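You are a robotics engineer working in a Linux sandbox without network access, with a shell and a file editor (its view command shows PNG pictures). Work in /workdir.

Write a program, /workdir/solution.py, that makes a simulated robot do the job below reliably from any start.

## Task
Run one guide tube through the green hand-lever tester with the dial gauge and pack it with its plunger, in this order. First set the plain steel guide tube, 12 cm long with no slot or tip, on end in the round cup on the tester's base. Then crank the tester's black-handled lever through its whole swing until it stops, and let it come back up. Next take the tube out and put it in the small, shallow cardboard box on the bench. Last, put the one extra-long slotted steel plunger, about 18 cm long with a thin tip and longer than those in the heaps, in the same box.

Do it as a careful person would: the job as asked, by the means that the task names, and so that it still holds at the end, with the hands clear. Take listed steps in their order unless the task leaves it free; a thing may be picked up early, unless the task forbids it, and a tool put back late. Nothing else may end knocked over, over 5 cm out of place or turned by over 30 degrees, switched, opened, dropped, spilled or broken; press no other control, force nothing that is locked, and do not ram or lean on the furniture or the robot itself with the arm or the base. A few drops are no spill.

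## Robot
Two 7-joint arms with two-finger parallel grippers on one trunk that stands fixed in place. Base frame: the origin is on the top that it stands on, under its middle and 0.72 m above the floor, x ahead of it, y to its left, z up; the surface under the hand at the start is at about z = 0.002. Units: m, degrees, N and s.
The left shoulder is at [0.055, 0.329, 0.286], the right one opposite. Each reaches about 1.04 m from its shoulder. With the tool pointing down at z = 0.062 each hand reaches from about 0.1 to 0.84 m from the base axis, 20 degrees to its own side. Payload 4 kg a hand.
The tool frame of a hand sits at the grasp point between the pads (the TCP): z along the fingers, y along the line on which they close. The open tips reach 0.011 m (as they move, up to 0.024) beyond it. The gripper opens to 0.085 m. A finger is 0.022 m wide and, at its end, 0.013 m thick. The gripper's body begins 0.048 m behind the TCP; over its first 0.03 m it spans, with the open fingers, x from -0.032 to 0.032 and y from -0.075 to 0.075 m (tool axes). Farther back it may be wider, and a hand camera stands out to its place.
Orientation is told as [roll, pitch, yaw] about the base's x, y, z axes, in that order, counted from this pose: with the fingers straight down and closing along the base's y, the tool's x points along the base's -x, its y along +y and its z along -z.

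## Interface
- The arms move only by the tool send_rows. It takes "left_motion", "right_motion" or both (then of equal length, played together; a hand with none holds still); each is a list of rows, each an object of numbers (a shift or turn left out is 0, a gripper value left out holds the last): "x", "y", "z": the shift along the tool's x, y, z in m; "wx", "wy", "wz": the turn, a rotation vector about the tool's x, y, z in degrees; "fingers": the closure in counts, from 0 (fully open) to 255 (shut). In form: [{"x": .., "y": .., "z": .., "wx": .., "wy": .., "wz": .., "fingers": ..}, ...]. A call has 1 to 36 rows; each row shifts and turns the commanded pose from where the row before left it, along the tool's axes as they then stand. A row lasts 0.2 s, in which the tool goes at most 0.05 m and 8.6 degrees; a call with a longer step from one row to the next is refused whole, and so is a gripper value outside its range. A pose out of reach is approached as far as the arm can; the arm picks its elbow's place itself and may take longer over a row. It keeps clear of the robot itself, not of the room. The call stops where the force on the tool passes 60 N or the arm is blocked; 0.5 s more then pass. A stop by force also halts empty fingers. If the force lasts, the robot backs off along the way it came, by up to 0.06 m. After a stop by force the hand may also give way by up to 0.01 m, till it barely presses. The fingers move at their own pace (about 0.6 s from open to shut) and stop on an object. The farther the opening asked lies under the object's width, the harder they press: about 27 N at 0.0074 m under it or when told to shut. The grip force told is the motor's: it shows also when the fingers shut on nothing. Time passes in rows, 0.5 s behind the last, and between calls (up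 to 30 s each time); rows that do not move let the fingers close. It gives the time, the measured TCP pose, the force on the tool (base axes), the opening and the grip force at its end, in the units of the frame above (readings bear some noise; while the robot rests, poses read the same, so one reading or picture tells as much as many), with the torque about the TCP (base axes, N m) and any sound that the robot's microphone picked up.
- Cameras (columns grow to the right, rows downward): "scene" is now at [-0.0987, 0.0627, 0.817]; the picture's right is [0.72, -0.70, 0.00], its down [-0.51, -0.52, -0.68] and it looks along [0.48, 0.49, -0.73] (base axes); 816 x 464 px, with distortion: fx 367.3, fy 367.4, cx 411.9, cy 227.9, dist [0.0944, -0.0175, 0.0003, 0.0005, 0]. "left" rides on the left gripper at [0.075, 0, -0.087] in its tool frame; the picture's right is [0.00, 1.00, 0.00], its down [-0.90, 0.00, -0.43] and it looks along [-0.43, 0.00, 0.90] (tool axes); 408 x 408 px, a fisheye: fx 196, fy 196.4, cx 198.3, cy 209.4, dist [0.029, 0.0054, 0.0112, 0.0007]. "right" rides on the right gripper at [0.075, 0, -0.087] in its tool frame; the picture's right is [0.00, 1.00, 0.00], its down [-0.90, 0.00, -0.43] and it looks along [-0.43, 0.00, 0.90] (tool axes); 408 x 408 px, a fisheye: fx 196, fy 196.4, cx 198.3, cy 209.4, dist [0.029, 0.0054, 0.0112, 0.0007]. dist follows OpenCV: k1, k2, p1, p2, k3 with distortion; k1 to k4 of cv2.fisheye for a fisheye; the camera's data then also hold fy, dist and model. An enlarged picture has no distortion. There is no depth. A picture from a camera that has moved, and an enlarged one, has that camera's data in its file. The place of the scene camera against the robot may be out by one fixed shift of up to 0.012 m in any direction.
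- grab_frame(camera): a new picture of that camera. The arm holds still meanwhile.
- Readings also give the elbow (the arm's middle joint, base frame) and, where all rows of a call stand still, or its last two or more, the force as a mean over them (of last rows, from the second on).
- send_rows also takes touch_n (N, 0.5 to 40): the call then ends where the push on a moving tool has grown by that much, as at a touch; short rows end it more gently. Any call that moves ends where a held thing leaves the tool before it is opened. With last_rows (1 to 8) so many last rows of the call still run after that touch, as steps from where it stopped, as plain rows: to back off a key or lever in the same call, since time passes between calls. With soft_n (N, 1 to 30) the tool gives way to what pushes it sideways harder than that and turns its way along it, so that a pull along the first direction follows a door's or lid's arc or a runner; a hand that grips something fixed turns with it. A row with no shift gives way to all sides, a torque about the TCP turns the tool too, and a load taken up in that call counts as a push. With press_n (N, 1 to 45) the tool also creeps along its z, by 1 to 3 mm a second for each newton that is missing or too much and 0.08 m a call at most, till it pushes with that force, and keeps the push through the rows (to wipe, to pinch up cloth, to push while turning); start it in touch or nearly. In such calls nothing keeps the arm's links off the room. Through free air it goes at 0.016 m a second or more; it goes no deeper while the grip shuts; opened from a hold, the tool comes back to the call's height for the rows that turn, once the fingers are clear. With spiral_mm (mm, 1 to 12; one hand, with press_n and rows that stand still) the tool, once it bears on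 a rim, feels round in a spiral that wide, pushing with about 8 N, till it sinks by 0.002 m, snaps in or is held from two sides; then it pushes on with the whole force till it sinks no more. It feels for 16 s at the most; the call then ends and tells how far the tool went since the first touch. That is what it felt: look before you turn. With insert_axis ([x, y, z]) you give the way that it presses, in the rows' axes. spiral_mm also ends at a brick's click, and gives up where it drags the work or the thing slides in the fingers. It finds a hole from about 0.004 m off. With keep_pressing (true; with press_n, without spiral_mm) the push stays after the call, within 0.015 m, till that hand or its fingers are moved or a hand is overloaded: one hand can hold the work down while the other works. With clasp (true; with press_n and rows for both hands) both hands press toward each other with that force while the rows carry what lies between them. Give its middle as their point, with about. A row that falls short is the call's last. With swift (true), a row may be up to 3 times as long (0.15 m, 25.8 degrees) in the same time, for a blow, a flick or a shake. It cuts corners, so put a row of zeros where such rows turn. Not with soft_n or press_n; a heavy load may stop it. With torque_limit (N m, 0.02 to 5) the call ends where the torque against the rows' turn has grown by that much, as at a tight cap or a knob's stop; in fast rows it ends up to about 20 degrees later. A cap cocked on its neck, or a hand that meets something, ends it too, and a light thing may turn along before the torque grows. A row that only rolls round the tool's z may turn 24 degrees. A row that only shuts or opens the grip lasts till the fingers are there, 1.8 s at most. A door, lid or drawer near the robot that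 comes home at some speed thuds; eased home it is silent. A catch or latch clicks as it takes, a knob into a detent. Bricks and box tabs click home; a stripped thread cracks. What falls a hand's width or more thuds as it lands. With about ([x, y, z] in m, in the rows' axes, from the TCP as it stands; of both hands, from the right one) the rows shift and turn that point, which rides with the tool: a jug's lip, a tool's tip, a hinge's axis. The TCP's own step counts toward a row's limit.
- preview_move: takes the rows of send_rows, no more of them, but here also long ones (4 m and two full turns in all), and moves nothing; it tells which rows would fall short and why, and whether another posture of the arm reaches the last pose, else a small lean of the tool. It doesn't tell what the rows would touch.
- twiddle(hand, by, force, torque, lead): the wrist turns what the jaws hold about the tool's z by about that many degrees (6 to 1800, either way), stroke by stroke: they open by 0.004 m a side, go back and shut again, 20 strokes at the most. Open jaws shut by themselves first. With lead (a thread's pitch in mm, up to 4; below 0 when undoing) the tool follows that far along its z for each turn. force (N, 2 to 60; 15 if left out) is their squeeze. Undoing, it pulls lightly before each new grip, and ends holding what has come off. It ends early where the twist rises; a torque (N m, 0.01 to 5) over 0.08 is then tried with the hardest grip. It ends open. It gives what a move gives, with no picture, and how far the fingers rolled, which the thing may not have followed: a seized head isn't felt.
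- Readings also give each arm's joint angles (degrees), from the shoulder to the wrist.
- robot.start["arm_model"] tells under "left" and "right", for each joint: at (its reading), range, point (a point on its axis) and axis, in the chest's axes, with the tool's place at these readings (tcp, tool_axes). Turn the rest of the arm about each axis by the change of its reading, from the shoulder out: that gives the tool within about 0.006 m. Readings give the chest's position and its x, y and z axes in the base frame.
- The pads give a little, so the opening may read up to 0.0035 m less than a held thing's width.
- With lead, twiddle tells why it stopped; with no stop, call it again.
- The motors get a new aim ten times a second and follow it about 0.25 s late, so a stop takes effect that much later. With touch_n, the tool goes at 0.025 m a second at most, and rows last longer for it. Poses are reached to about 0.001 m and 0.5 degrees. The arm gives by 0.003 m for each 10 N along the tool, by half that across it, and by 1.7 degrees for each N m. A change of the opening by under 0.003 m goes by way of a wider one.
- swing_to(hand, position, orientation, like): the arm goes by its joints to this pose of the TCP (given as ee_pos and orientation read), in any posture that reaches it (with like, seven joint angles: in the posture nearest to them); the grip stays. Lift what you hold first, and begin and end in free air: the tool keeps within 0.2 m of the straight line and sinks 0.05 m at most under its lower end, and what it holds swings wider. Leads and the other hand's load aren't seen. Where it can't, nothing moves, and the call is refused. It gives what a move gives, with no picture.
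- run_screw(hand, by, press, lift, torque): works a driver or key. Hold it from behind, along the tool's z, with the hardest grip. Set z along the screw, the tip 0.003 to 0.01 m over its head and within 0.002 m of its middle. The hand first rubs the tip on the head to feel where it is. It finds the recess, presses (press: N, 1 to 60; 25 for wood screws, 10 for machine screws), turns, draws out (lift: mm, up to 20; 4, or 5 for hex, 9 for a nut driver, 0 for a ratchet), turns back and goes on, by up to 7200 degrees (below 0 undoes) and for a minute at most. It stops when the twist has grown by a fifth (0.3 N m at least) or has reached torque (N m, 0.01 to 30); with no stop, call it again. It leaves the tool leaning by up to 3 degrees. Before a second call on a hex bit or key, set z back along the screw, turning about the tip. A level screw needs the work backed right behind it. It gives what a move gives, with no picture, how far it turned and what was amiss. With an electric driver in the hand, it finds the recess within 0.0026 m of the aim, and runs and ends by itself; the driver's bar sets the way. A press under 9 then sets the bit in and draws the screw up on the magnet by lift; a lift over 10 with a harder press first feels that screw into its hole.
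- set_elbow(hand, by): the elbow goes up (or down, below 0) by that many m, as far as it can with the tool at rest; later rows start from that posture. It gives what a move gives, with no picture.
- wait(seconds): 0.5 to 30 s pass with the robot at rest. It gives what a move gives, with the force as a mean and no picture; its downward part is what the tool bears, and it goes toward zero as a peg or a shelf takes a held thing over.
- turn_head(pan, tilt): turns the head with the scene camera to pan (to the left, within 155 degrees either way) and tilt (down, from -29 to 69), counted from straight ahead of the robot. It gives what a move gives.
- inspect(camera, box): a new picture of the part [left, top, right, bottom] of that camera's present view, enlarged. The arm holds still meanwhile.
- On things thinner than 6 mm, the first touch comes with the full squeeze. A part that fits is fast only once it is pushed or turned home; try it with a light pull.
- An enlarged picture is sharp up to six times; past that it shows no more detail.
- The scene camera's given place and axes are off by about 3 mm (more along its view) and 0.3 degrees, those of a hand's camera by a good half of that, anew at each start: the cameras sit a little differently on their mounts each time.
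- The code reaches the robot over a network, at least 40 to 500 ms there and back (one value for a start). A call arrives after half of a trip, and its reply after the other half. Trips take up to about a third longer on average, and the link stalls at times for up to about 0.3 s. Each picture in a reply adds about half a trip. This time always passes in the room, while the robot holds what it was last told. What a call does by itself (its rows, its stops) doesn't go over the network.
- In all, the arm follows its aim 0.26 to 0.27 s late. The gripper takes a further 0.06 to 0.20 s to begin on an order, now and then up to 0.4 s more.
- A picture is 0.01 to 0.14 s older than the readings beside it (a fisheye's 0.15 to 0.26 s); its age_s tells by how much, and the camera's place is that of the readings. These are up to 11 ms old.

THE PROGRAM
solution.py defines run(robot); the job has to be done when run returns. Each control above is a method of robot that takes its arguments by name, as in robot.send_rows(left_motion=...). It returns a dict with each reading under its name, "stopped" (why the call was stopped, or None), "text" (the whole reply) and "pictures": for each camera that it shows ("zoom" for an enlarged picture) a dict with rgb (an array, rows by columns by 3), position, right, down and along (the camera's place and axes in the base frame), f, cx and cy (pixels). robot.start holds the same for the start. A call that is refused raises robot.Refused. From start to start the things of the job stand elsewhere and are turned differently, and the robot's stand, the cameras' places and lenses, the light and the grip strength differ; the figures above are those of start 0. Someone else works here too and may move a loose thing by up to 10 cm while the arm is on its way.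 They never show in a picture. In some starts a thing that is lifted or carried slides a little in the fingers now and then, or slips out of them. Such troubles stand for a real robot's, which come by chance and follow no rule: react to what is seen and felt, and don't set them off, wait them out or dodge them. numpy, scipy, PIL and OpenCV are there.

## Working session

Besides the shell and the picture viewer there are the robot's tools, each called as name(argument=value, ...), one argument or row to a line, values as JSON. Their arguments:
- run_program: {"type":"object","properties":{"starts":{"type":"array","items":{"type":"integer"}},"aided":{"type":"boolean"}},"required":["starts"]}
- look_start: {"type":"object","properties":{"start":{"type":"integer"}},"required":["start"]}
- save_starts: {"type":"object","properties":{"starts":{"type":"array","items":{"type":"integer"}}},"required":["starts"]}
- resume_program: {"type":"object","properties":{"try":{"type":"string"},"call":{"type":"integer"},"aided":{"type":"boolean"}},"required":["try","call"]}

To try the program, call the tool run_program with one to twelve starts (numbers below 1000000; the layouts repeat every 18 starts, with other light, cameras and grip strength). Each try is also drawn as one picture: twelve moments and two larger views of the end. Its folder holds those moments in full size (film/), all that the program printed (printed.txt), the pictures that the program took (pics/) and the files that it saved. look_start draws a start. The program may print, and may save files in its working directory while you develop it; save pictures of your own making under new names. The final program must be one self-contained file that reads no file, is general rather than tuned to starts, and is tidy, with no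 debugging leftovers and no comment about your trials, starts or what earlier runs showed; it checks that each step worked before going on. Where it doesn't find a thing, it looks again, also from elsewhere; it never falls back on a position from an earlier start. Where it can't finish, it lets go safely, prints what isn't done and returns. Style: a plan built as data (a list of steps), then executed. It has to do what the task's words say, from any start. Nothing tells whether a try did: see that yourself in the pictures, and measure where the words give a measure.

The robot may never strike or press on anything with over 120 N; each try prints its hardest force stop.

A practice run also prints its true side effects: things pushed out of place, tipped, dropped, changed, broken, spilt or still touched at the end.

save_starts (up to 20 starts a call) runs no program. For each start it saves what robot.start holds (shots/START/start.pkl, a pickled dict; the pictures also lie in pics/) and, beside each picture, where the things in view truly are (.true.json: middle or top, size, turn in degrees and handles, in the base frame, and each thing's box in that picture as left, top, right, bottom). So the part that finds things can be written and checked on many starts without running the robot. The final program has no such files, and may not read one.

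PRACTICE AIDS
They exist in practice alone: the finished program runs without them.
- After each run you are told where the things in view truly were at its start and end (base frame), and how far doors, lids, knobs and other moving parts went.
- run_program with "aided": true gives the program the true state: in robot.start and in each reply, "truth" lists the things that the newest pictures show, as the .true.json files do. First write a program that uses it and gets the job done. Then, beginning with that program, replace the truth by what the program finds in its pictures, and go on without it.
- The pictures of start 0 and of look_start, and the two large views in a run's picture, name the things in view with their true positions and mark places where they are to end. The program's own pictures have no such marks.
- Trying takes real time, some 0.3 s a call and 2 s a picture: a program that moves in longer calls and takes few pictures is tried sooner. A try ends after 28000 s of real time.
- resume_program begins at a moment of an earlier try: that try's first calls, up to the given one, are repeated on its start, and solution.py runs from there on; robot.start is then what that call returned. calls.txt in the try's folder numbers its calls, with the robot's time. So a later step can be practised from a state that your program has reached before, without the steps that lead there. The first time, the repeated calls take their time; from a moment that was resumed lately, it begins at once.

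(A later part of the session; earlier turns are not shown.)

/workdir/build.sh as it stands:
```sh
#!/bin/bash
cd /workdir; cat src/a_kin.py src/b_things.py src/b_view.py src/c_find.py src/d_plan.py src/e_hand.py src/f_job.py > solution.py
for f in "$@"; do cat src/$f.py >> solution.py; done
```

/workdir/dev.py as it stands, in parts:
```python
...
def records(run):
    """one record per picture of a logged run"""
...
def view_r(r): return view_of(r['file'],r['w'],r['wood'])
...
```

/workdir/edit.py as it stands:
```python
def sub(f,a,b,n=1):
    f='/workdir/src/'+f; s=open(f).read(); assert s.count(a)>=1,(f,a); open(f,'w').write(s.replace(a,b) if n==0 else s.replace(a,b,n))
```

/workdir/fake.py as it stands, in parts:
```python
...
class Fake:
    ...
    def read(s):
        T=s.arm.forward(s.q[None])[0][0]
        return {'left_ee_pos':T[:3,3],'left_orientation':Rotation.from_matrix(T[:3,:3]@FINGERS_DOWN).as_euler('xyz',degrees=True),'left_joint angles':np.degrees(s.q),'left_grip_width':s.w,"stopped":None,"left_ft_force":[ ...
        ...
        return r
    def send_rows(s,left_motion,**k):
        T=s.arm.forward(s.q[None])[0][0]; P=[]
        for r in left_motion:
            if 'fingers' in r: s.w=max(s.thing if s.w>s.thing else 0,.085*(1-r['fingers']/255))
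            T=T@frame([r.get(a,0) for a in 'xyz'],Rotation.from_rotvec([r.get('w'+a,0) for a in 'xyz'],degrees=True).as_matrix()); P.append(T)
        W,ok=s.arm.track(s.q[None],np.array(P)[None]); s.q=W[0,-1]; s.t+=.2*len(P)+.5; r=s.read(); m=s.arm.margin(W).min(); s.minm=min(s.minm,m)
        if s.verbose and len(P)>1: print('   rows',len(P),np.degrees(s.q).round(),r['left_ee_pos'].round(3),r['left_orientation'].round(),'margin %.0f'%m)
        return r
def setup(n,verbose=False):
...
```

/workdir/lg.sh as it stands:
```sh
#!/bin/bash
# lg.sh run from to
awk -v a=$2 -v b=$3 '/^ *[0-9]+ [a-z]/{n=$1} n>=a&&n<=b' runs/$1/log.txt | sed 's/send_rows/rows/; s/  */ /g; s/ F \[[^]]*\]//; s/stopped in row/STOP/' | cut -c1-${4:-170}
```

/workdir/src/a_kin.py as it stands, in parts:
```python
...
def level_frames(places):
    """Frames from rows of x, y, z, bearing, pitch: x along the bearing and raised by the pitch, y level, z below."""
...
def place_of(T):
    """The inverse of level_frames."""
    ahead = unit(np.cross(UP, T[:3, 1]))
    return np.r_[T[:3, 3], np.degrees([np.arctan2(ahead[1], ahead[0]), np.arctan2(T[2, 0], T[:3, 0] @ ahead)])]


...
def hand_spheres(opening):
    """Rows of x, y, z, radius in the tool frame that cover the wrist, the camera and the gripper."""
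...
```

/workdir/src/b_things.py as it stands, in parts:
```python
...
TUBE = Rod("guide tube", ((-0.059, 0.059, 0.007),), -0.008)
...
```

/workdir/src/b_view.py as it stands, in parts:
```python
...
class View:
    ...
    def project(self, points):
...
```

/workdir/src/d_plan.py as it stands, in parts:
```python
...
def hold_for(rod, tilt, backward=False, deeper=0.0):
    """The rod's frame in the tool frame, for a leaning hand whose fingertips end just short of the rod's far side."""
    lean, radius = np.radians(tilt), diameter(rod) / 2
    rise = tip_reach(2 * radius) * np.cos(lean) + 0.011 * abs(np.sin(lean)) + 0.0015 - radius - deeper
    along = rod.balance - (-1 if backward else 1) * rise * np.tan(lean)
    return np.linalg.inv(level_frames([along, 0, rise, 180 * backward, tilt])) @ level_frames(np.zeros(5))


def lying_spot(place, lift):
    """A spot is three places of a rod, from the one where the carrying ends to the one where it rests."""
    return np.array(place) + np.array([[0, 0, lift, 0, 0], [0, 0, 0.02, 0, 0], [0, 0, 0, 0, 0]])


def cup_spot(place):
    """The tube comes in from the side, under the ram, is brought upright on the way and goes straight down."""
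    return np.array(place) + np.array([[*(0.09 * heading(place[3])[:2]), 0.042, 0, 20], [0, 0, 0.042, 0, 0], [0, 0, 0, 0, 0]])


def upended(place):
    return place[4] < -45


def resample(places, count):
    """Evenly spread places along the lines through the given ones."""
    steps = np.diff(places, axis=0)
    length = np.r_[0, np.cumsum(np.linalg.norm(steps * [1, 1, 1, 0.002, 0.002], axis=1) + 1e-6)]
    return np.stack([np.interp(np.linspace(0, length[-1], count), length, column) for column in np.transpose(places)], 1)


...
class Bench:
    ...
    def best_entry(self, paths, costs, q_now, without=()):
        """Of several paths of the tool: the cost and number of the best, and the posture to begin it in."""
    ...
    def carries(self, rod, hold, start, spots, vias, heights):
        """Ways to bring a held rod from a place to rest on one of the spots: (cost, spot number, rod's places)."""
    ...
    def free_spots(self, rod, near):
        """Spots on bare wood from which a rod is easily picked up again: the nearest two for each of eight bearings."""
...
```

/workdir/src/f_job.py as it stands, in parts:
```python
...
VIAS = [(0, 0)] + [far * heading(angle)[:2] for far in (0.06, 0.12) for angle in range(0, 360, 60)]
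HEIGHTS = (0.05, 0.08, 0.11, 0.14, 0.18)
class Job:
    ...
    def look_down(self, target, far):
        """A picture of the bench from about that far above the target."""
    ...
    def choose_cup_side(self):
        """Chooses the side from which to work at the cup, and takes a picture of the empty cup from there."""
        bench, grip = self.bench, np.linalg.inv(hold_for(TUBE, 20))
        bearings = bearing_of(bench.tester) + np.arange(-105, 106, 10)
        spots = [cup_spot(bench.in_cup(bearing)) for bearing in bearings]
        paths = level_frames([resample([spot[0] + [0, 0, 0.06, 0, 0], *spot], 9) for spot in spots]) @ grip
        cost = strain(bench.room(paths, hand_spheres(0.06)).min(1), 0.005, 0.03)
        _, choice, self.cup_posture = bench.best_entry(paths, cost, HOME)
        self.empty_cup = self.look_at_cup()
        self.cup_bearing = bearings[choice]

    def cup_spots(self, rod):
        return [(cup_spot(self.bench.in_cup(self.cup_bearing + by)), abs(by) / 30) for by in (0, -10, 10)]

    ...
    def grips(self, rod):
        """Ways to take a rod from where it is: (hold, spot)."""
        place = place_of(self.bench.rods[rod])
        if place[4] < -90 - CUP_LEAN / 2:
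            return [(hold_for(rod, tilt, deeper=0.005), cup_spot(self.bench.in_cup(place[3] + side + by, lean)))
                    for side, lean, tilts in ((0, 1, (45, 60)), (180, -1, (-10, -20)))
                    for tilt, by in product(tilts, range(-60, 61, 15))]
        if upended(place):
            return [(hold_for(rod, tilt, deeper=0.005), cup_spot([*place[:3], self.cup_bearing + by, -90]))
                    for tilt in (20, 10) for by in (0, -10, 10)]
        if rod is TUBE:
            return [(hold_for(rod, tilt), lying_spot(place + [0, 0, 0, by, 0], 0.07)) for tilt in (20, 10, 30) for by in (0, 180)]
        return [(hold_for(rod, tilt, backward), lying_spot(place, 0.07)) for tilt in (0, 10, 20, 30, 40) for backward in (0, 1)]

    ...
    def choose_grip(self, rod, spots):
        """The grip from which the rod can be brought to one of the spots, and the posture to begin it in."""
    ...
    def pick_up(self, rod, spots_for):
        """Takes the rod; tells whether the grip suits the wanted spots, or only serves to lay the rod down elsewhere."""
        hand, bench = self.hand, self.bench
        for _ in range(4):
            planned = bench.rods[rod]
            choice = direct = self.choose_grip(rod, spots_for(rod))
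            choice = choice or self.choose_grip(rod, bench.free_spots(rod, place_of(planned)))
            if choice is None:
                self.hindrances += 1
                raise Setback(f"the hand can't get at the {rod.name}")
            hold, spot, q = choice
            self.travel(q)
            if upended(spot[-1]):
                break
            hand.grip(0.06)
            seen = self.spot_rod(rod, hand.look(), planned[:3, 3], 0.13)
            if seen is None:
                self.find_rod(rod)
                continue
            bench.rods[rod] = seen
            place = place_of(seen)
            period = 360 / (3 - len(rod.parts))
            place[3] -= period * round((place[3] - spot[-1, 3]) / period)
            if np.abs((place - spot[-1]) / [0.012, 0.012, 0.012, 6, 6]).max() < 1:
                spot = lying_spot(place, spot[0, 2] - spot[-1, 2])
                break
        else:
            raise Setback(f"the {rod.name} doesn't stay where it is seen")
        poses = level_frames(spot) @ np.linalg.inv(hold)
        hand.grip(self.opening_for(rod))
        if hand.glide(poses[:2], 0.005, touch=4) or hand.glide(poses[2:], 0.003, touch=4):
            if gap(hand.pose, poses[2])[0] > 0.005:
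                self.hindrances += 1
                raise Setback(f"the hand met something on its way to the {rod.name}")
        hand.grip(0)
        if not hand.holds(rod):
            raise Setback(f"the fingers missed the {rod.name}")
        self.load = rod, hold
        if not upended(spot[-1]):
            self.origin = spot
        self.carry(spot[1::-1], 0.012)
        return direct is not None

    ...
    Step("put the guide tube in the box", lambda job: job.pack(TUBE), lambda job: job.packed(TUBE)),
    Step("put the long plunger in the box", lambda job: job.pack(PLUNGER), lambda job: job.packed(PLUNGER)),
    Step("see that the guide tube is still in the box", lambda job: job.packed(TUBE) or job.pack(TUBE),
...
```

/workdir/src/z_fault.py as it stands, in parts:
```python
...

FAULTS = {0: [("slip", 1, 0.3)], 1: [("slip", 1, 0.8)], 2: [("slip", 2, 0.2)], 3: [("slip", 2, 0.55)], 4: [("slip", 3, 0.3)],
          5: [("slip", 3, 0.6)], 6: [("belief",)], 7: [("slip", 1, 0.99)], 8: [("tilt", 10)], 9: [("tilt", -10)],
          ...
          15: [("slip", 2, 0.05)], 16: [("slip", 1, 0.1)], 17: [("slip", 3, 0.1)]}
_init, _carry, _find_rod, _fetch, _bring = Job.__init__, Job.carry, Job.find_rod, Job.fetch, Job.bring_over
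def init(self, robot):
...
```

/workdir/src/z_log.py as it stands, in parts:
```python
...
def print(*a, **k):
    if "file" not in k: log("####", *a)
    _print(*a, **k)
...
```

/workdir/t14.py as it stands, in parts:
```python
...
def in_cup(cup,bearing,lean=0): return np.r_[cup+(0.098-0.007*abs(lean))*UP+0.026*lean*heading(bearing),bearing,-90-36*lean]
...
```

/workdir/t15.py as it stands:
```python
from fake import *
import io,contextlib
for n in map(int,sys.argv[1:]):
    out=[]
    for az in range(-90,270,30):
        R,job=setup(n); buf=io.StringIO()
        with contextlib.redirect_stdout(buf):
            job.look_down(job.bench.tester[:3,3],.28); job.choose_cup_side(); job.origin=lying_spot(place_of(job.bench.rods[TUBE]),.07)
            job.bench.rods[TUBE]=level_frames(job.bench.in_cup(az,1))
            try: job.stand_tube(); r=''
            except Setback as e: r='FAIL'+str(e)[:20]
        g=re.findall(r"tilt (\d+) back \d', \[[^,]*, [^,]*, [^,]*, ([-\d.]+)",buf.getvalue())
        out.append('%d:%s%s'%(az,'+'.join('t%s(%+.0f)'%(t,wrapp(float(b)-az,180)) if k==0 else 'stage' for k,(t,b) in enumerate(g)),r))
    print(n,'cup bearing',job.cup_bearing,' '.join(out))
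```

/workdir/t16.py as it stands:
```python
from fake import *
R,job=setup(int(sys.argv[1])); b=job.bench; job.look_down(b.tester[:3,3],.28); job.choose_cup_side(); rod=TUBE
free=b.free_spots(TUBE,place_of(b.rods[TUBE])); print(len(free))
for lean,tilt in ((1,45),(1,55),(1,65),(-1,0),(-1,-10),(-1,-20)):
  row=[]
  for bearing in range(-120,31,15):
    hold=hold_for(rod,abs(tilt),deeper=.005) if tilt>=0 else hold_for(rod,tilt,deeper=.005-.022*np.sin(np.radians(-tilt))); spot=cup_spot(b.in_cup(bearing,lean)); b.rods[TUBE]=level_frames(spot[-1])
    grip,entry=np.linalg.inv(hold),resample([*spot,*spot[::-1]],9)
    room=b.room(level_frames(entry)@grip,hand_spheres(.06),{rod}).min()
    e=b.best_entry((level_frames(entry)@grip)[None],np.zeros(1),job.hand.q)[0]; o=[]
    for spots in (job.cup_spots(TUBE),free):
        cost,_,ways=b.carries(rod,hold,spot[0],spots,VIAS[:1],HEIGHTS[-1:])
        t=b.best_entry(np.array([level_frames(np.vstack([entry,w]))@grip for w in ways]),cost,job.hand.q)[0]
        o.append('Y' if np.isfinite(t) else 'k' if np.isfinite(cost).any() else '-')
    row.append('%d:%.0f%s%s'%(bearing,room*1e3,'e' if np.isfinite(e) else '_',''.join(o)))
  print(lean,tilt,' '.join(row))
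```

View /workdir/runs/016_start201/film.png

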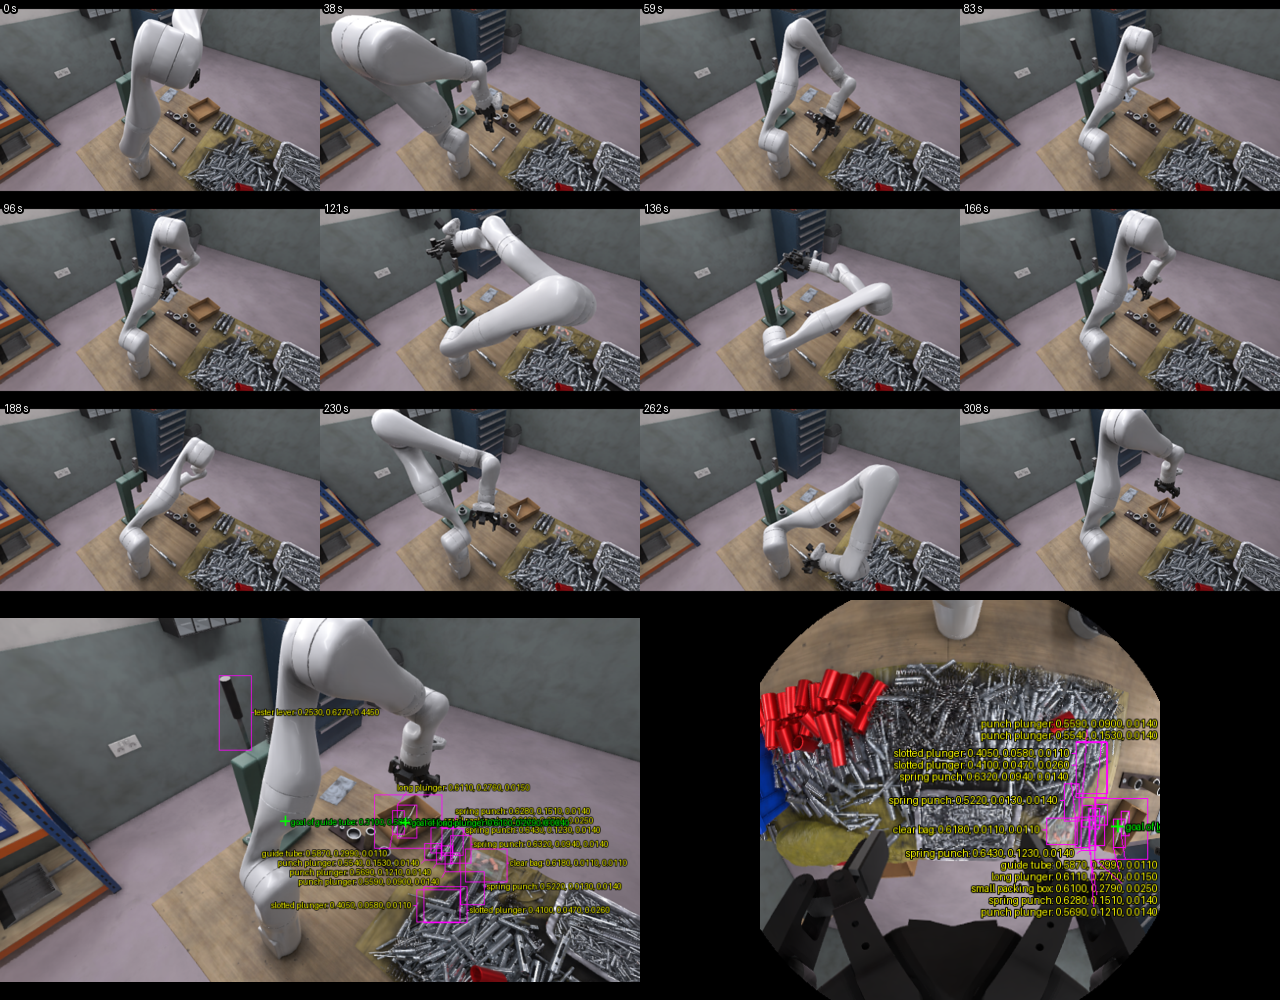

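```bash
cd /workdir; python3 - <<'EOF'
from PIL import Image
a=[Image.open('runs/016_start201/film/%s.png'%f).convert('RGB') for f in ('05_121s','06_136s')]
print(a[0].size)
W,H=a[0].size
im=Image.new('RGB',(1000,620))
for k,x in enumerate(a): im.paste(x.crop((int(W*.3),int(H*.1),int(W*.58),int(H*.72))).resize((500,620),Image.LANCZOS),(500*k,0))
im.save('pics/ram.png')
EOF
```

```text
(640, 400)
```

View /workdir/pics/ram.png

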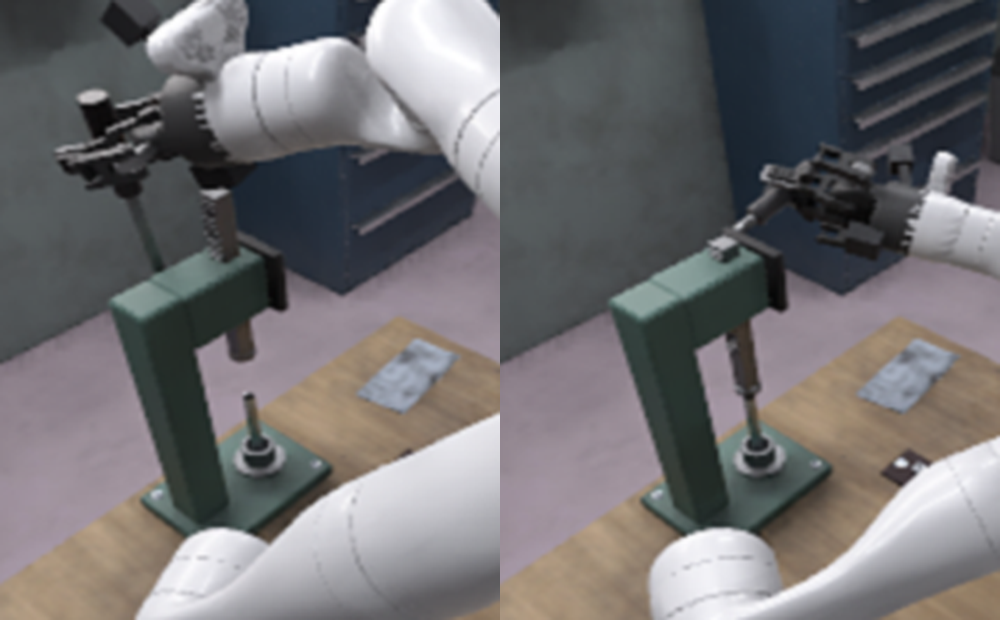

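```bash
cd /workdir; awk '/INJECTED/{f=1} f' runs/015_start33/log.txt | sed 's/send_rows/rows/; s/  */ /g; s/ F \[[^]]*\]//' | grep -v "swing_to\| rows" | cut -c1-150 | head -48; python3 - <<'EOF'
from dev import *
R=records('runs/015_start33'); k=[i for i,r in enumerate(R) if r['true'].get('guide tube') and r['true']['guide tube'][0][0]>.5 and r['kind']=='grab_frame'][:6]
ims=[]
for i in k:
    v=view_r(R[i]); u=v.project(np.array([.518,.657,.007])); im=v.rgb.copy(); cv2.circle(im,tuple(u.astype(int).tolist()),25,(255,0,0),1); ims.append(im)
Image.fromarray(np.vstack([np.hstack(ims[:3]),np.hstack(ims[3:6])])).save('pics/lost.png'); print(k)
EOF
```

```text
#### INJECTED slip
 TRUE guide tube ([0.471, 0.617, 0.011], 43.0, 94) in tool [ 0.0945 -0.0814 0.1156]
 TRUE guide tube ([0.518, 0.657, 0.007], -143.0, 90) in tool [ 0.1039 -0.1421 0.109 ]
#### put the guide tube in the box: a move was stopped: the held thing left the tool
 79 grab_frame pic 14
 > search ([0.6623 0.3182 0.0000 b60.0 p0.0] 0.7997358) 0.3s
 > fit ([0.6635 0.3146 0.0000 b57.3 p0.0] [0.716, 0.302, 0.653, 0.188]) 0.1s
 80 grab_frame pic 15
 > search ([0.6455 0.2066 0.0000 b0.0 p0.0] 0.000) 3.6s
 > search ([0.6545 0.2456 0.0000 b0.0 p0.0] 0.000) 1.0s
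 > spot_rod guide tube None 4.6s
 > packed guide tube False 5.0s
 83 grab_frame pic 16
 > search ([0.6635 0.3196 0.0000 b60.0 p0.0] 0.7999435) 0.3s
 > fit ([0.6634 0.3145 0.0000 b57.3 p0.0] [0.713, 0.348, 0.653, 0.173]) 0.1s
 87 inspect pic 17
 > fit ([0.3567 0.5858 0.0980 b44.6 p-90.0] [0.0, 0.0, 0.001, 0.053, -0.0, 0.001, -0.0, -0.001]) 0.1s
 > prominence guide tube 0.0 0.0s
 90 grab_frame pic 18
 > search ([0.4492 0.5318 0.0000 b-100.0 p0.0] -0.005) 5.3s
 > search ([0.3892 0.5258 0.0000 b20.0 p0.0] 0.048) 1.4s
 > spot_rod guide tube None 6.7s
 93 grab_frame pic 19
 > search ([0.4492 0.5318 0.0000 b-100.0 p0.0] -0.005) 7.0s
 > search ([0.4072 0.5528 0.0000 b80.0 p0.0] 0.057) 2.0s
 > spot_rod guide tube None 9.0s
 96 grab_frame pic 20
 > search ([0.2309 0.2882 0.0000 b90.0 p0.0] 0.403) 6.7s
 > fit ([0.2317 0.2922 0.0100 b89.1 p0.0] [0.322, 0.193, 0.313, 0.494, 0.313, 0.45, 0.354, 0.348, 0.341, 0.326, 0.302, 0.305]) 0.1s
 > search ([0.4199 0.3602 0.0000 b95.0 p0.0] 0.000) 1.9s
 > spot_rod guide tube None 8.7s
 99 grab_frame pic 21
 > search ([0.2339 0.3112 0.0000 b90.0 p0.0] 0.148) 7.3s
 > search ([0.5999 0.1492 0.0000 b0.0 p0.0] 0.085) 1.9s
 > spot_rod guide tube None 9.3s
102 grab_frame pic 22
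 > search ([0.2299 0.2942 0.0000 b90.0 p0.0] 0.464) 7.0s
 > fit ([0.2299 0.2910 0.0100 b89.3 p0.0] [0.422, 0.263, 0.339, 0.439, 0.352, 0.417, 0.414, 0.433, 0.461, 0.454, 0.419, 0.403]) 0.1s
 > search ([0.3199 0.2102 0.0000 b55.0 p0.0] -0.000) 1.9s
 > spot_rod guide tube None 9.0s
105 grab_frame pic 23
 > search ([0.5699 0.4922 0.0000 b0.0 p0.0] -0.013) 7.1s
 > search ([0.4109 0.5972 0.0000 b105.0 p0.0] 0.007) 2.0s
 > spot_rod guide tube None 9.1s
#### put the guide tube in the box: the guide tube is nowhere to be seen
109 grab_frame pic 24
 > search ([0.6634 0.3145 0.0000 b60.0 p0.0] 0.78971946) 0.3s
 > fit ([0.6625 0.3128 0.0000 b57.2 p0.0] [0.712, 0.27, 0.615, 0.169]) 0.1s
[14, 15, 16, 18, 19, 20]
```

View /workdir/pics/lost.png

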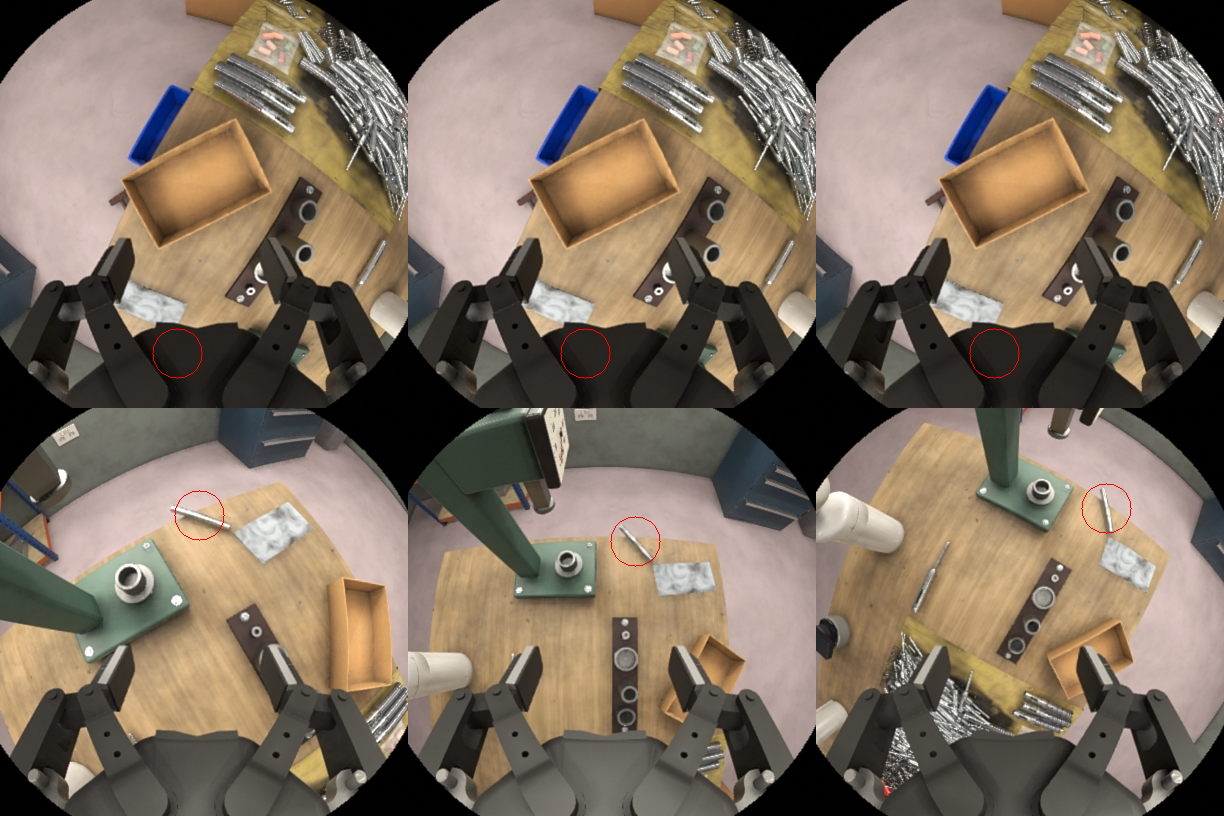

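```bash
cd /workdir; for s in 200 201 202 203 204 205 206 207 208 209 210 211; do echo -n "$s "; grep "> spot_rod" runs/016_start$s/log.txt | sed 's/.*spot_rod //; s/guide tube/T/; s/long plunger/P/; s/ p[-0-9.]*\].*//; s/\[//' | awk '{printf "%s(%.3f %.3f) ", $1,$2,$3}'; echo; done
cat > /tmp/e1.py <<'EOF'
import sys; sys.path.insert(0,'/workdir')
from edit import sub
sub('f_job.py','resample([spot[0] + [0, 0, 0.06, 0, 0], *spot], 9)','resample([[*spot[0, :2], spot[0, 2] + 0.06, *spot[1, 3:]], *spot], 9)')
sub('f_job.py','[(hold_for(rod, tilt, deeper=0.005), cup_spot(self.bench.in_cup(place[3] + side + by, lean)))','[(hold_for(rod, tilt, deeper=0.014), cup_spot(self.bench.in_cup(place[3] + side + by, lean)))')
sub('f_job.py','range(-60, 61, 15))]','range(-30, 31, 10))]')
EOF
python3 /tmp/e1.py; cat t14.py; ./lg.sh 015_start27 36 52 200 | grep -v inspect
```

```text
200 T(0.292 0.311) T(0.290 0.310) T(0.291 0.311) T(0.538 0.453) P(0.179 0.343) P(0.179 0.343) P(0.330 0.361) P(0.571 0.456) T(0.538 0.455) T(0.538 0.455) 
201 T(0.289 0.259) T(0.291 0.259) T(0.291 0.259) T(0.588 0.301) P(0.180 0.292) P(0.180 0.291) P(0.609 0.277) T(0.588 0.299) T(0.588 0.299) 
202 T(0.335 0.209) T(0.341 0.207) T(0.338 0.208) T(0.663 0.358) P(0.226 0.241) P(0.231 0.244) P(0.665 0.322) T(0.662 0.356) T(0.662 0.356) 
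203 T(0.340 0.258) T(0.341 0.260) T(0.340 0.260) T(0.625 0.335) P(0.230 0.292) P(0.229 0.293) P(0.655 0.316) T(0.625 0.334) T(0.625 0.334) 
204 T(0.291 0.262) T(0.289 0.259) T(0.290 0.260) T(0.603 0.369) P(0.178 0.294) P(0.179 0.294) P(0.600 0.341) T(0.604 0.369) T(0.604 0.369) 
205 T(0.342 0.210) T(0.341 0.212) T(0.343 0.209) T(0.626 0.342) P(0.230 0.244) P(0.231 0.241) P(0.649 0.321) T(0.627 0.340) T(0.627 0.340) 
206 T(0.288 0.260) T(0.291 0.258) T(0.288 0.260) T(0.542 0.437) P(0.177 0.293) P(0.179 0.294) P(0.570 0.429) T(0.542 0.434) T(0.542 0.434) 
207 T(0.338 0.209) T(0.342 0.210) T(0.341 0.210) T(0.688 0.270) P(0.229 0.242) P(0.228 0.242) P(0.685 0.234) T(0.684 0.268) T(0.684 0.268) 
208 T(0.342 0.210) T(0.339 0.209) T(0.342 0.211) T(0.613 0.295) P(0.231 0.241) P(0.233 0.241) P(0.648 0.303) T(0.614 0.293) T(0.614 0.293) 
209 T(0.290 0.258) T(0.292 0.260) T(0.291 0.258) T(0.599 0.381) P(0.180 0.291) P(0.178 0.292) P(0.629 0.369) T(0.601 0.381) T(0.601 0.381) 
210 T(0.293 0.258) T(0.291 0.262) T(0.292 0.258) T(0.643 0.403) P(0.182 0.293) P(0.180 0.291) P(0.623 0.376) T(0.644 0.400) T(0.643 0.400) 
211 T(0.340 0.262) T(0.340 0.259) T(0.340 0.260) T(0.653 0.363) P(0.228 0.294) P(0.229 0.293) P(0.630 0.351) T(0.656 0.362) T(0.656 0.362) 
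from dev import *
def in_cup(cup,bearing,lean=0): return np.r_[cup+(0.098-0.007*abs(lean))*UP+0.026*lean*heading(bearing),bearing,-90-36*lean]
def likeness(view,feature,rod,place):
    points,_=rod_outline(rod)(carry_points(np.linalg.inv(place),view.eye))
    return (view.cover(carry_points(place,points.reshape(-1,3)))*(2*feature-1)*view.open).sum()
ims=[]; M=[]
for run in sorted(glob.glob('runs/%s'%sys.argv[1])):
    R=[r for r in records(run) if r['kind']=='inspect']
    m=re.search(r'fit \(\[([\d.]+) ([\d.]+)',R[0]['after'][0]); cup=np.array([float(m[1]),float(m[2]),0]); e=view_r(R[1]); cb=np.degrees(np.arctan2(*(e.eye-cup)[1::-1]))
    seen=set()
    for r in [r for r in R[2:] if any('guide tube' in a and 'promin' in a for a in r['after'])]:
        tr=r['true']['guide tube']
        if str(tr) in seen: continue
        seen.add(str(tr))
        v=view_r(r); ch=changes(v,e,cup+.098*UP); up=level_frames(in_cup(cup,cb))
        up,_=fit(v,ch,rod_outline(TUBE),up,(0.001,0.004,0,0,0,0.5),(8,4,2))
        H=[up]+[level_frames(in_cup(cup,b,1)) for b in range(0,360,10)]; S=np.array([likeness(v,ch,TUBE_ABOVE_RIM,h) for h in H]); k=S.argmax()
        pr=prominence(v,ch,TUBE_ABOVE_RIM,H[k]); d=np.array(tr[0])-cup
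        if k==0 and tr[2]>175 and np.hypot(*d[:2])<.012: M.append((S[0],S[1:].max(),pr)); continue
        print(run[5:],tr,'az %.0f'%np.degrees(np.arctan2(d[1],d[0])),'cb %.0f'%cb,'->',(k-1)*10 if k else 'up',S[0].round(),S[1:].max().round(),round(pr,2))
        if pr>.2: ims+=[overlay(v,H[k],rod_outline(TUBE),1),g8(ch)]
M=np.array(M); print(len(M),M.min(0),M.max(0),(M[:,0]-M[:,1]).min())
if ims: montage(ims[:8],'/tmp/m.png',4)
 37 rows t94.7 [0.3756, 0.5209, 0.1417] [-0.5, -59.7, 135.6] w 0.014 q [15 52 25 95 25 78 38] STOP 7 (left hand): the force on the tool changed by as much 
 TRUE guide tube ([0.363, 0.534, 0.122], -50.0, 167) in tool [ 0.0078 -0.0003 0.0256]
 > lower 0.025 0.0s
 38 rows t96.5 [0.3756, 0.5207, 0.1589] [0.4, -60.1, 134.7] w 0.014 q [15 50 25 95 26 80 39] 
 TRUE guide tube ([0.363, 0.533, 0.14], -50.0, 167) in tool [0.0076 0.0001 0.0247]
 39 rows t98.1 [0.3673, 0.5288, 0.159] [-0.6, -59.9, 135.5] w 0.014 q [14 50 25 97 27 78 38] 
 TRUE guide tube ([0.355, 0.542, 0.14], -50.0, 167) in tool [ 0.0074 -0.0005 0.0251]
 HOLD guide tube [0.0075 0.0000 0.0249 b0.0 p30.0]
 43 rows t101.2 [0.3681, 0.5299, 0.1285] [0.4, -60.0, 134.7] w 0.014 q [14 53 24 97 26 76 37] 
 TRUE guide tube ([0.355, 0.543, 0.109], -50.0, 167) in tool [ 0.0076 -0.0001 0.0258]
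 44 rows t104.5 [0.3682, 0.5306, 0.1174] [0.4, -60.1, 134.7] w 0.014 q [14 55 24 96 26 75 37] STOP 14 (left hand): the force on the tool changed by as muc 
 TRUE guide tube ([0.355, 0.543, 0.098], -50.0, 167) in tool [0.0078 0.0005 0.0254]
 > lower 0.000 0.0s
 45 rows t105.5 [0.3681, 0.5306, 0.1173] [0.4, -60.1, 134.7] w 0.0221 q [14 55 24 96 26 75 37] 
 TRUE guide tube ([0.341, 0.553, 0.092], -51.0, 143) in tool [0.0045 0.0032 0.043 ]
 46 rows t106.7 [0.3681, 0.5306, 0.1173] [0.4, -60.1, 134.6] w 0.0502 q [14 55 24 96 26 75 37] 
 47 rows t110.3 [0.4242, 0.4706, 0.164] [-0.1, -40.0, 135.3] w 0.0502 q [12 40 20 92 18 76 42] 
 48 swing_to t111.9 [0.4326, 0.4642, 0.2215] [0.3, -49.9, 134.8] w 0.0502 q [15 43 21 83 22 92 43] 
 49 rows t113.0 [0.4326, 0.4642, 0.2214] [0.3, -50.0, 134.8] w 0.0845 q [15 43 21 83 22 92 43] 
 > fit ([0.3586 0.5370 0.0992 b45.0 p-89.4] [0.689, -0.0, 0.526, 0.786, 0.835, 0.762, 0.059, -0.067]) 0.1s
 > prominence guide tube 0.99989074 0.0s
#### Done: set the guide tube on end in the cup
 51 swing_to t118.2 [0.5075, 0.4731, 0.2212] [-14.1, -24.4, 152.4] w 0.0854 q [ 6 35 14 82 18 77 31] 
 52 swing_to t124.2 [0.2126, 0.6899, 0.7289] [46.0, 65.3, -30.3] w 0.0846 q [-105 -20 -47 76 36 64 -66] 
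```

```bash
cd /workdir; python3 t14.py '01[34]_start*' | cut -c1-150; python3 t14.py '015_start*' | cut -c1-150
```

```text
014_start0 ([0.355, 0.326, 0.007], 128.0, 90) az -78 cb -44 -> 140 -4961.0 -3697.0 0.0
014_start0 ([0.313, 0.534, 0.098], -15.0, 0) az 6 cb -44 -> up 4850.0 3048.0 1.0
014_start1 ([0.409, 0.548, 0.024], -135.0, 107) az -61 cb -46 -> 150 -4947.0 -3626.0 0.0
014_start1 ([0.364, 0.631, 0.098], -57.0, 0) az -29 cb -46 -> up 4742.0 3666.0 1.0
014_start2 ([0.462, 0.648, 0.007], -156.0, 90) az 6 cb -44 -> 140 -4821.0 -3610.0 0.0
014_start3 ([0.475, 0.46, 0.014], -109.0, 96) az -37 cb -45 -> 140 -4955.0 -3661.0 0.0
014_start7 ([0.392, 0.446, 0.059], -88.0, 180) az -70 cb -74 -> 100 -5271.0 -4104.0 0.0
014_start8 ([0.332, 0.572, 0.093], -36.0, 145) az -32 cb -44 -> 320 1586.0 2958.0 0.96
014_start9 ([0.36, 0.564, 0.092], -93.0, 140) az 88 cb -75 -> 90 792.0 2747.0 0.97
17 [4644.3193 2807.8325    0.9989] [4937.4756 3631.908     1.    ] 1217.5801
015_start23 ([0.341, 0.26, 0.007], 90.0, 90) az -93 cb -46 -> 310 -5524.0 -4237.0 0.0
015_start25 ([0.341, 0.21, 0.007], 90.0, 90) az -93 cb -45 -> 320 -5624.0 -4345.0 0.0
015_start25 ([0.395, 0.43, 0.007], -75.0, 90) az -71 cb -45 -> 310 -5529.0 -4240.0 0.0
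015_start25 ([0.359, 0.535, 0.098], 115.0, 0) az -74 cb -45 -> up 3919.0 3193.0 0.76
015_start26 ([0.291, 0.26, 0.007], 90.0, 90) az -94 cb -35 -> 320 -5584.0 -4310.0 0.0
015_start26 ([0.333, 0.571, 0.092], -58.0, 143) az -33 cb -35 -> 320 -755.0 1948.0 1.0
015_start26 ([0.334, 0.577, 0.091], -63.0, 145) az -19 cb -35 -> 340 -2785.0 2851.0 1.0
015_start27 ([0.341, 0.21, 0.007], 90.0, 90) az -93 cb -45 -> 310 -5586.0 -4329.0 0.0
015_start27 ([0.341, 0.553, 0.092], -51.0, 143) az 140 cb -45 -> up 4676.0 3583.0 1.0
015_start28 ([0.341, 0.21, 0.007], 90.0, 90) az -93 cb -45 -> 320 -5495.0 -4223.0 0.0
015_start28 ([0.429, 0.447, 0.007], -34.0, 90) az -53 cb -45 -> 310 -5475.0 -4249.0 0.0
015_start29 ([0.291, 0.26, 0.007], 90.0, 90) az -93 cb -35 -> 330 -5524.0 -4244.0 0.0
015_start30 ([0.291, 0.26, 0.007], 90.0, 90) az -94 cb -35 -> 320 -5632.0 -4391.0 0.0
015_start31 ([0.341, 0.26, 0.007], 90.0, 90) az -93 cb -45 -> 310 -5464.0 -4274.0 0.0
015_start31 ([0.641, 0.403, 0.034], -33.0, 113) az -33 cb -45 -> 150 -5257.0 -4150.0 0.0
015_start32 ([0.291, 0.31, 0.007], 90.0, 90) az -94 cb -35 -> 320 -5630.0 -4335.0 0.0
015_start33 ([0.341, 0.26, 0.007], 90.0, 90) az -93 cb -45 -> 310 -5498.0 -4206.0 0.0
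015_start33 ([0.518, 0.657, 0.007], -143.0, 90) az 23 cb -45 -> 310 -5423.0 -4180.0 0.0
015_start34 ([0.291, 0.26, 0.007], 90.0, 90) az -93 cb -35 -> 330 -5603.0 -4296.0 0.0
015_start34 ([0.311, 0.287, 0.007], 104.0, 90) az -90 cb -35 -> 320 -5579.0 -4317.0 0.0
015_start35 ([0.291, 0.26, 0.007], 90.0, 90) az -93 cb -35 -> 330 -5618.0 -4311.0 0.0
9 [3857.2473 2687.442     0.7084] [4937.8774 3517.9695    1.    ] 678.6079
```

```bash
cd /workdir; ./build.sh; sed -i 's/range(-90,270,30)/range(-90,270,20)/' t15.py; (python3 t15.py 8 > /tmp/f1.txt &); python3 t15.py 9; sleep 20; cat /tmp/f1.txt; python3 t16.py 9
```

```text
9 cup bearing -65.0 -90:t45(+0) -70:t45(-10) -50:t45(-30) -30:t45(+0) -10:t45(-20) 10:FAILthe hand can't get a 30:FAILthe hand can't get a 50:FAILthe hand can't get a 70:FAILthe hand can't get a 90:FAILthe hand can't get a 110:FAILthe hand can't get a 130:FAILthe hand can't get a 150:FAILthe hand can't get a 170:FAILthe hand can't get a 190:FAILthe hand can't get a 210:FAILthe hand can't get a 230:t45(+30) 250:t45(+10)
8 cup bearing -45.0 -90:FAILthe hand can't get a -70:FAILthe hand can't get a -50:FAILthe hand can't get a -30:FAILthe hand can't get a -10:FAILthe hand can't get a 10:FAILthe hand can't get a 30:FAILthe hand can't get a 50:FAILthe hand can't get a 70:FAILthe hand can't get a 90:FAILthe hand can't get a 110:FAILthe hand can't get a 130:FAILthe hand can't get a 150:FAILthe hand can't get a 170:FAILthe hand can't get a 190:FAILthe hand can't get a 210:FAILthe hand can't get a 230:FAILthe hand can't get a 250:FAILthe hand can't get a
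16
1 45 -120:2_kk -105:15eYY -90:24eYY -75:2eYY -60:-14eYY -45:-8eYY -30:8eYk -15:24_kk 0:24_kk 15:24_kk 30:24_kk
1 55 -120:2_-k -105:14e-k -90:25e-Y -75:3e-Y -60:-2e-Y -45:8e-Y -30:31e-Y -15:35_-k 0:35_-k 15:35_-k 30:38_--
1 65 -120:1_-k -105:14_-k -90:25e-Y -75:14e-Y -60:14e-Y -45:20e-Y -30:40e-Y -15:38e-Y 0:37_-k 15:38_-k 30:40_--
-1 0 -120:-27_-k -105:-19_-k -90:-11e-Y -75:-5e-Y -60:-8e-- -45:-10e-- -30:-8e-- -15:-5e-- 0:-3e-- 15:-5e-- 30:-8e--
-1 -10 -120:-27_-k -105:-16_-k -90:-11e-Y -75:8e-Y -60:13e-Y -45:12e-k -30:13e-- -15:16e-- 0:18e-- 15:16_-- 30:13_--
-1 -20 -120:-24_-k -105:-18_-k -90:-2e-Y -75:15e-Y -60:19e-Y -45:20e-- -30:25e-- -15:27e-- 0:29_-- 15:27_-- 30:25_--
```

```bash
cd /workdir; cat > t16.py <<'EOF'
from fake import *
R,job=setup(int(sys.argv[1])); b=job.bench; job.look_down(b.tester[:3,3],.28); job.choose_cup_side(); rod=TUBE
free=b.free_spots(TUBE,place_of(b.rods[TUBE])); print(len(free),job.cup_bearing)
for lean,tilt,deep in ((1,45,.009),(1,45,.014),(1,60,.009),(1,60,.014),(-1,-10,.009),(-1,-20,.009),(-1,-20,.014),(-1,-30,.014)):
  row=[]
  for bearing in range(-120,31,15):
    hold=hold_for(rod,tilt,deeper=deep); spot=cup_spot(b.in_cup(bearing,lean)); b.rods[TUBE]=level_frames(spot[-1])
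    grip,entry=np.linalg.inv(hold),resample([*spot,*spot[::-1]],9)
    room=b.room(level_frames(entry)@grip,hand_spheres(.06),{rod}).min()
    e=b.best_entry((level_frames(entry)@grip)[None],np.zeros(1),job.hand.q)[0]; o=[]
    for spots in (job.cup_spots(TUBE),free):
        cost,_,ways=b.carries(rod,hold,spot[0],spots,VIAS[:1],HEIGHTS[-1:])
        t=b.best_entry(np.array([level_frames(np.vstack([entry,w]))@grip for w in ways]),cost,job.hand.q)[0]
        o.append('Y' if np.isfinite(t) else 'k' if np.isfinite(cost).any() else '-')
    row.append('%d:%.0f%s%s'%(bearing,room*1e3,'e' if np.isfinite(e) else '_',''.join(o)))
  print(lean,tilt,deep,' '.join(row))
EOF
(python3 t16.py 8 > /tmp/f1.txt &); python3 t16.py 9; sleep 5; cat /tmp/f1.txt
```

```text
16 -65.0
1 45 0.009 -120:1_kk -105:14eYY -90:23eYY -75:3eYY -60:-14eYY -45:-9eYY -30:6eYk -15:23_kk 0:23_kk 15:23_kk 30:23_kk
1 45 0.014 -120:-3_k- -105:15eY- -90:22eY- -75:4eY- -60:-13eY- -45:-10eY- -30:7eY- -15:22_k- 0:22_k- 15:22_k- 30:22_--
1 60 0.009 -120:-1_-k -105:14_-k -90:24e-Y -75:9e-Y -60:5e-Y -45:14e-Y -30:34e-Y -15:31e-Y 0:30_-k 15:31_-k 30:34_--
1 60 0.014 -120:-8_-- -105:10_-- -90:24e-- -75:16e-- -60:9e-- -45:19e-- -30:26e-- -15:23e-- 0:24_-- 15:23_-- 30:26_--
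-1 -10 0.009 -120:-24_-- -105:-19_-- -90:-11e-- -75:1e-- -60:7e-- -45:6e-- -30:7e-- -15:10e-- 0:12e-- 15:10_-- 30:7_--
-1 -20 0.009 -120:-27_-k -105:-15_-k -90:-11e-Y -75:5e-Y -60:13e-Y -45:12e-- -30:15e-- -15:21e-- 0:27_-- 15:21_-- 30:15_--
-1 -20 0.014 -120:-24_-- -105:-19_-- -90:-11e-- -75:1e-- -60:10e-- -45:9e-- -30:10e-- -15:16e-- 0:23_-- 15:16_-- 30:10_--
-1 -30 0.014 -120:-26_-- -105:-16_-- -90:-11_-- -75:-5_-- -60:-16_-- -45:-8_-- -30:-6_-- -15:-0_-- 0:2_-- 15:-0_-- 30:-6_--
16 -45.0
1 45 0.009 -120:-5_kk -105:14_kk -90:23eYY -75:3eYY -60:-14eYY -45:-9eYY -30:-6eYY -15:12ekk 0:23_kk 15:23_kk 30:23_kk
1 45 0.014 -120:-5_-- -105:15_-- -90:22e-- -75:4e-- -60:-13e-- -45:-10e-- -30:-6e-- -15:14e-- 0:22_-- 15:22_-- 30:22_--
1 60 0.009 -120:-1_-k -105:14_-k -90:24e-k -75:9e-k -60:5e-k -45:14e-Y -30:22e-Y -15:31e-Y 0:30e-k 15:31_-k 30:34_-k
1 60 0.014 -120:-8_-- -105:10_-- -90:24e-- -75:16e-- -60:9e-- -45:19e-- -30:26e-- -15:23e-- 0:24e-- 15:23_-- 30:26_--
-1 -10 0.009 -120:-24_-- -105:-19_-- -90:-11e-- -75:1e-- -60:7e-- -45:6e-- -30:7e-- -15:10e-- 0:12e-- 15:10e-- 30:7_--
-1 -20 0.009 -120:-27_-k -105:-15_-k -90:-11e-Y -75:5e-Y -60:13e-Y -45:12e-Y -30:15e-Y -15:21e-Y 0:27e-Y 15:21_-- 30:15_--
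-1 -20 0.014 -120:-24_-- -105:-19_-- -90:-11e-- -75:1e-- -60:10e-- -45:9e-- -30:10e-- -15:16e-- 0:23e-- 15:16_-- 30:10_--
-1 -30 0.014 -120:-26_-- -105:-16_-- -90:-11_-- -75:-5_-- -60:-16_-- -45:-8_-- -30:-6_-- -15:-0_-- 0:2_-- 15:-0_-- 30:-6_--
```

```bash
cd /workdir; cat > /tmp/e1.py <<'EOF'
import sys; sys.path.insert(0,'/workdir')
from edit import sub
sub('f_job.py','deeper=0.014','deeper=0.008')
sub('f_job.py','''            choice = direct = self.choose_grip(rod, spots_for(rod))
            choice = choice or self.choose_grip(rod, bench.free_spots(rod, place_of(planned)))
''','''            if not upended(place_of(planned)):
                self.origin = lying_spot(place_of(planned), 0.07)
            choice = direct = self.choose_grip(rod, spots_for(rod))
            choice = choice or self.choose_grip(rod, bench.free_spots(rod, self.origin[-1]))
''')
sub('f_job.py','''                spot = lying_spot(place, spot[0, 2] - spot[-1, 2])
                break''','''                spot = self.origin = lying_spot(place, 0.07)
                break''')
sub('f_job.py','''        if not upended(spot[-1]):
            self.origin = spot
        self.carry''','''        self.carry''')
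EOF
python3 /tmp/e1.py; ./build.sh; (python3 t15.py 8 0 > /tmp/f1.txt &); python3 t15.py 9 1; sleep 20; cat /tmp/f1.txt
```

```text
9 cup bearing -65.0 -90:t45(+0) -70:t45(-10) -50:t45(-30) -30:t45(+0) -10:t45(-20) 10:t60(-30)+stage 30:FAILthe hand can't get a 50:FAILthe hand can't get a 70:FAILthe hand can't get a 90:t20(+20)+stage 110:t20(+0)+stage 130:t20(-10)+stage 150:t20(-30)+stage 170:FAILthe hand can't get a 190:FAILthe hand can't get a 210:FAILthe hand can't get a 230:t45(+30) 250:t45(+10)
1 cup bearing -65.0 -90:t45(+0) -70:t45(-10) -50:t45(-30) -30:t45(+0) -10:t45(-20) 10:t60(-30)+stage 30:FAILthe hand can't get a 50:FAILthe hand can't get a 70:FAILthe hand can't get a 90:t20(+20)+stage 110:t20(+0)+stage 130:t20(+0)+stage 150:t20(-20)+stage 170:t10(-30)+stage 190:FAILthe hand can't get a 210:FAILthe hand can't get a 230:FAILthe hand can't get a 250:t45(+20)
8 cup bearing -45.0 -90:t45(+0) -70:t45(-10) -50:t45(-30) -30:t60(+0)+stage -10:t60(+0)+stage 10:t60(-20)+stage 30:FAILthe hand can't get a 50:FAILthe hand can't get a 70:FAILthe hand can't get a 90:t10(+20)+stage 110:t10(+0)+stage 130:t10(-10)+stage 150:t20(+0)+stage 170:t20(+0)+stage 190:t20(-10)+stage 210:t20(-30)+stage 230:FAILthe hand can't get a 250:t45(+20)
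0 cup bearing -65.0 -90:t45(+0) -70:t45(-10) -50:t45(-30) -30:t45(+0) -10:t45(-10) 10:t45(-30) 30:FAILthe hand can't get a 50:FAILthe hand can't get a 70:FAILthe hand can't get a 90:t10(+20)+stage 110:t10(+0)+stage 130:t10(-10)+stage 150:t10(-20)+stage 170:FAILthe hand can't get a 190:FAILthe hand can't get a 210:FAILthe hand can't get a 230:t45(+30) 250:t45(+20)
```

```bash
cd /workdir; (python3 fake.py q 0 1 2 3 4 5 6 7 8 > /tmp/f1.txt 2>&1 &) ; python3 fake.py q 9 10 11 12 13 14 15 16 17 > /tmp/f2.txt 2>&1; sleep 15; cat /tmp/f1.txt /tmp/f2.txt | grep -E "start|SETBACK|robot time|cup bearing|Error|Trace" | cut -c1-60 | paste - - - | sed 's/  */ /g; s/\[\[.*//' | cut -c1-130
python3 - <<'EOF'
s=open('/workdir/src/z_fault.py').read()
a=s.index('FAULTS = {'); b=s.index('_init, _carry')
s=s[:a]+'FAULTS = {k: [("tilt", 9 if k % 2 == 0 else -9)] for k in range(18)}\n'+s[b:]
open('/workdir/src/z_tilt.py','w').write(s)
EOF
./build.sh z_log z_tilt
```

```text
start 0	 cup bearing -65.0 [ 47. 49. 41. 107. 26. 78. 43.]	 robot time 215 cpu 11 margin 23 
start 1	 cup bearing -65.0 [ 20. 46. 21. 102. 45. 80. 37.]	 robot time 227 cpu 14 margin 20 
start 2	 cup bearing -45.0 [ 9. 51. 19. 88. 36. 92. 39.]	 robot time 250 cpu 19 margin 12 
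start 3	 cup bearing -45.0 [24. 55. 37. 88. 24. 90. 47.]	 robot time 220 cpu 19 margin 21 
start 4	 cup bearing -65.0 [31. 48. 20. 97. 36. 89. 36.]	 robot time 216 cpu 14 margin 23 
start 5	 cup bearing -65.0 [ 26. 47. 21. 100. 40. 84. 36.]	 robot time 219 cpu 15 margin 18 
start 6	 cup bearing -45.0 [24. 55. 37. 88. 24. 90. 47.]	 robot time 221 cpu 15 margin 21 
start 7	 cup bearing -65.0 [31. 48. 20. 97. 36. 89. 36.]	 robot time 220 cpu 11 margin 16 
start 8	 cup bearing -45.0 [24. 55. 37. 88. 24. 90. 47.]	 robot time 249 cpu 24 margin 18 
start 9	 cup bearing -65.0 [31. 48. 20. 97. 36. 89. 36.]	 robot time 210 cpu 15 margin 23 
start 10	 cup bearing -65.0 [31. 48. 20. 97. 36. 89. 36.]	 robot time 206 cpu 11 margin 16 
start 11	 cup bearing -45.0 [24. 55. 37. 88. 24. 90. 47.]	 robot time 219 cpu 13 margin 21 
start 12	 cup bearing -45.0 [24. 55. 37. 88. 24. 90. 47.]	 robot time 219 cpu 16 margin 21 
start 13	 cup bearing -65.0 [ 26. 47. 21. 100. 40. 84. 36.]	 robot time 218 cpu 14 margin 18 
start 14	 cup bearing -45.0 [ 9. 51. 19. 88. 36. 92. 39.]	 robot time 224 cpu 15 margin 12 
start 15	 cup bearing -65.0 [ 26. 47. 21. 100. 40. 84. 36.]	 robot time 216 cpu 19 margin 25 
start 16	 cup bearing -45.0 [24. 55. 37. 89. 24. 90. 47.]	 robot time 228 cpu 20 margin 21 
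start 17	 cup bearing -45.0 [24. 55. 37. 88. 24. 90. 47.]	 robot time 220 cpu 16 margin 21 
```

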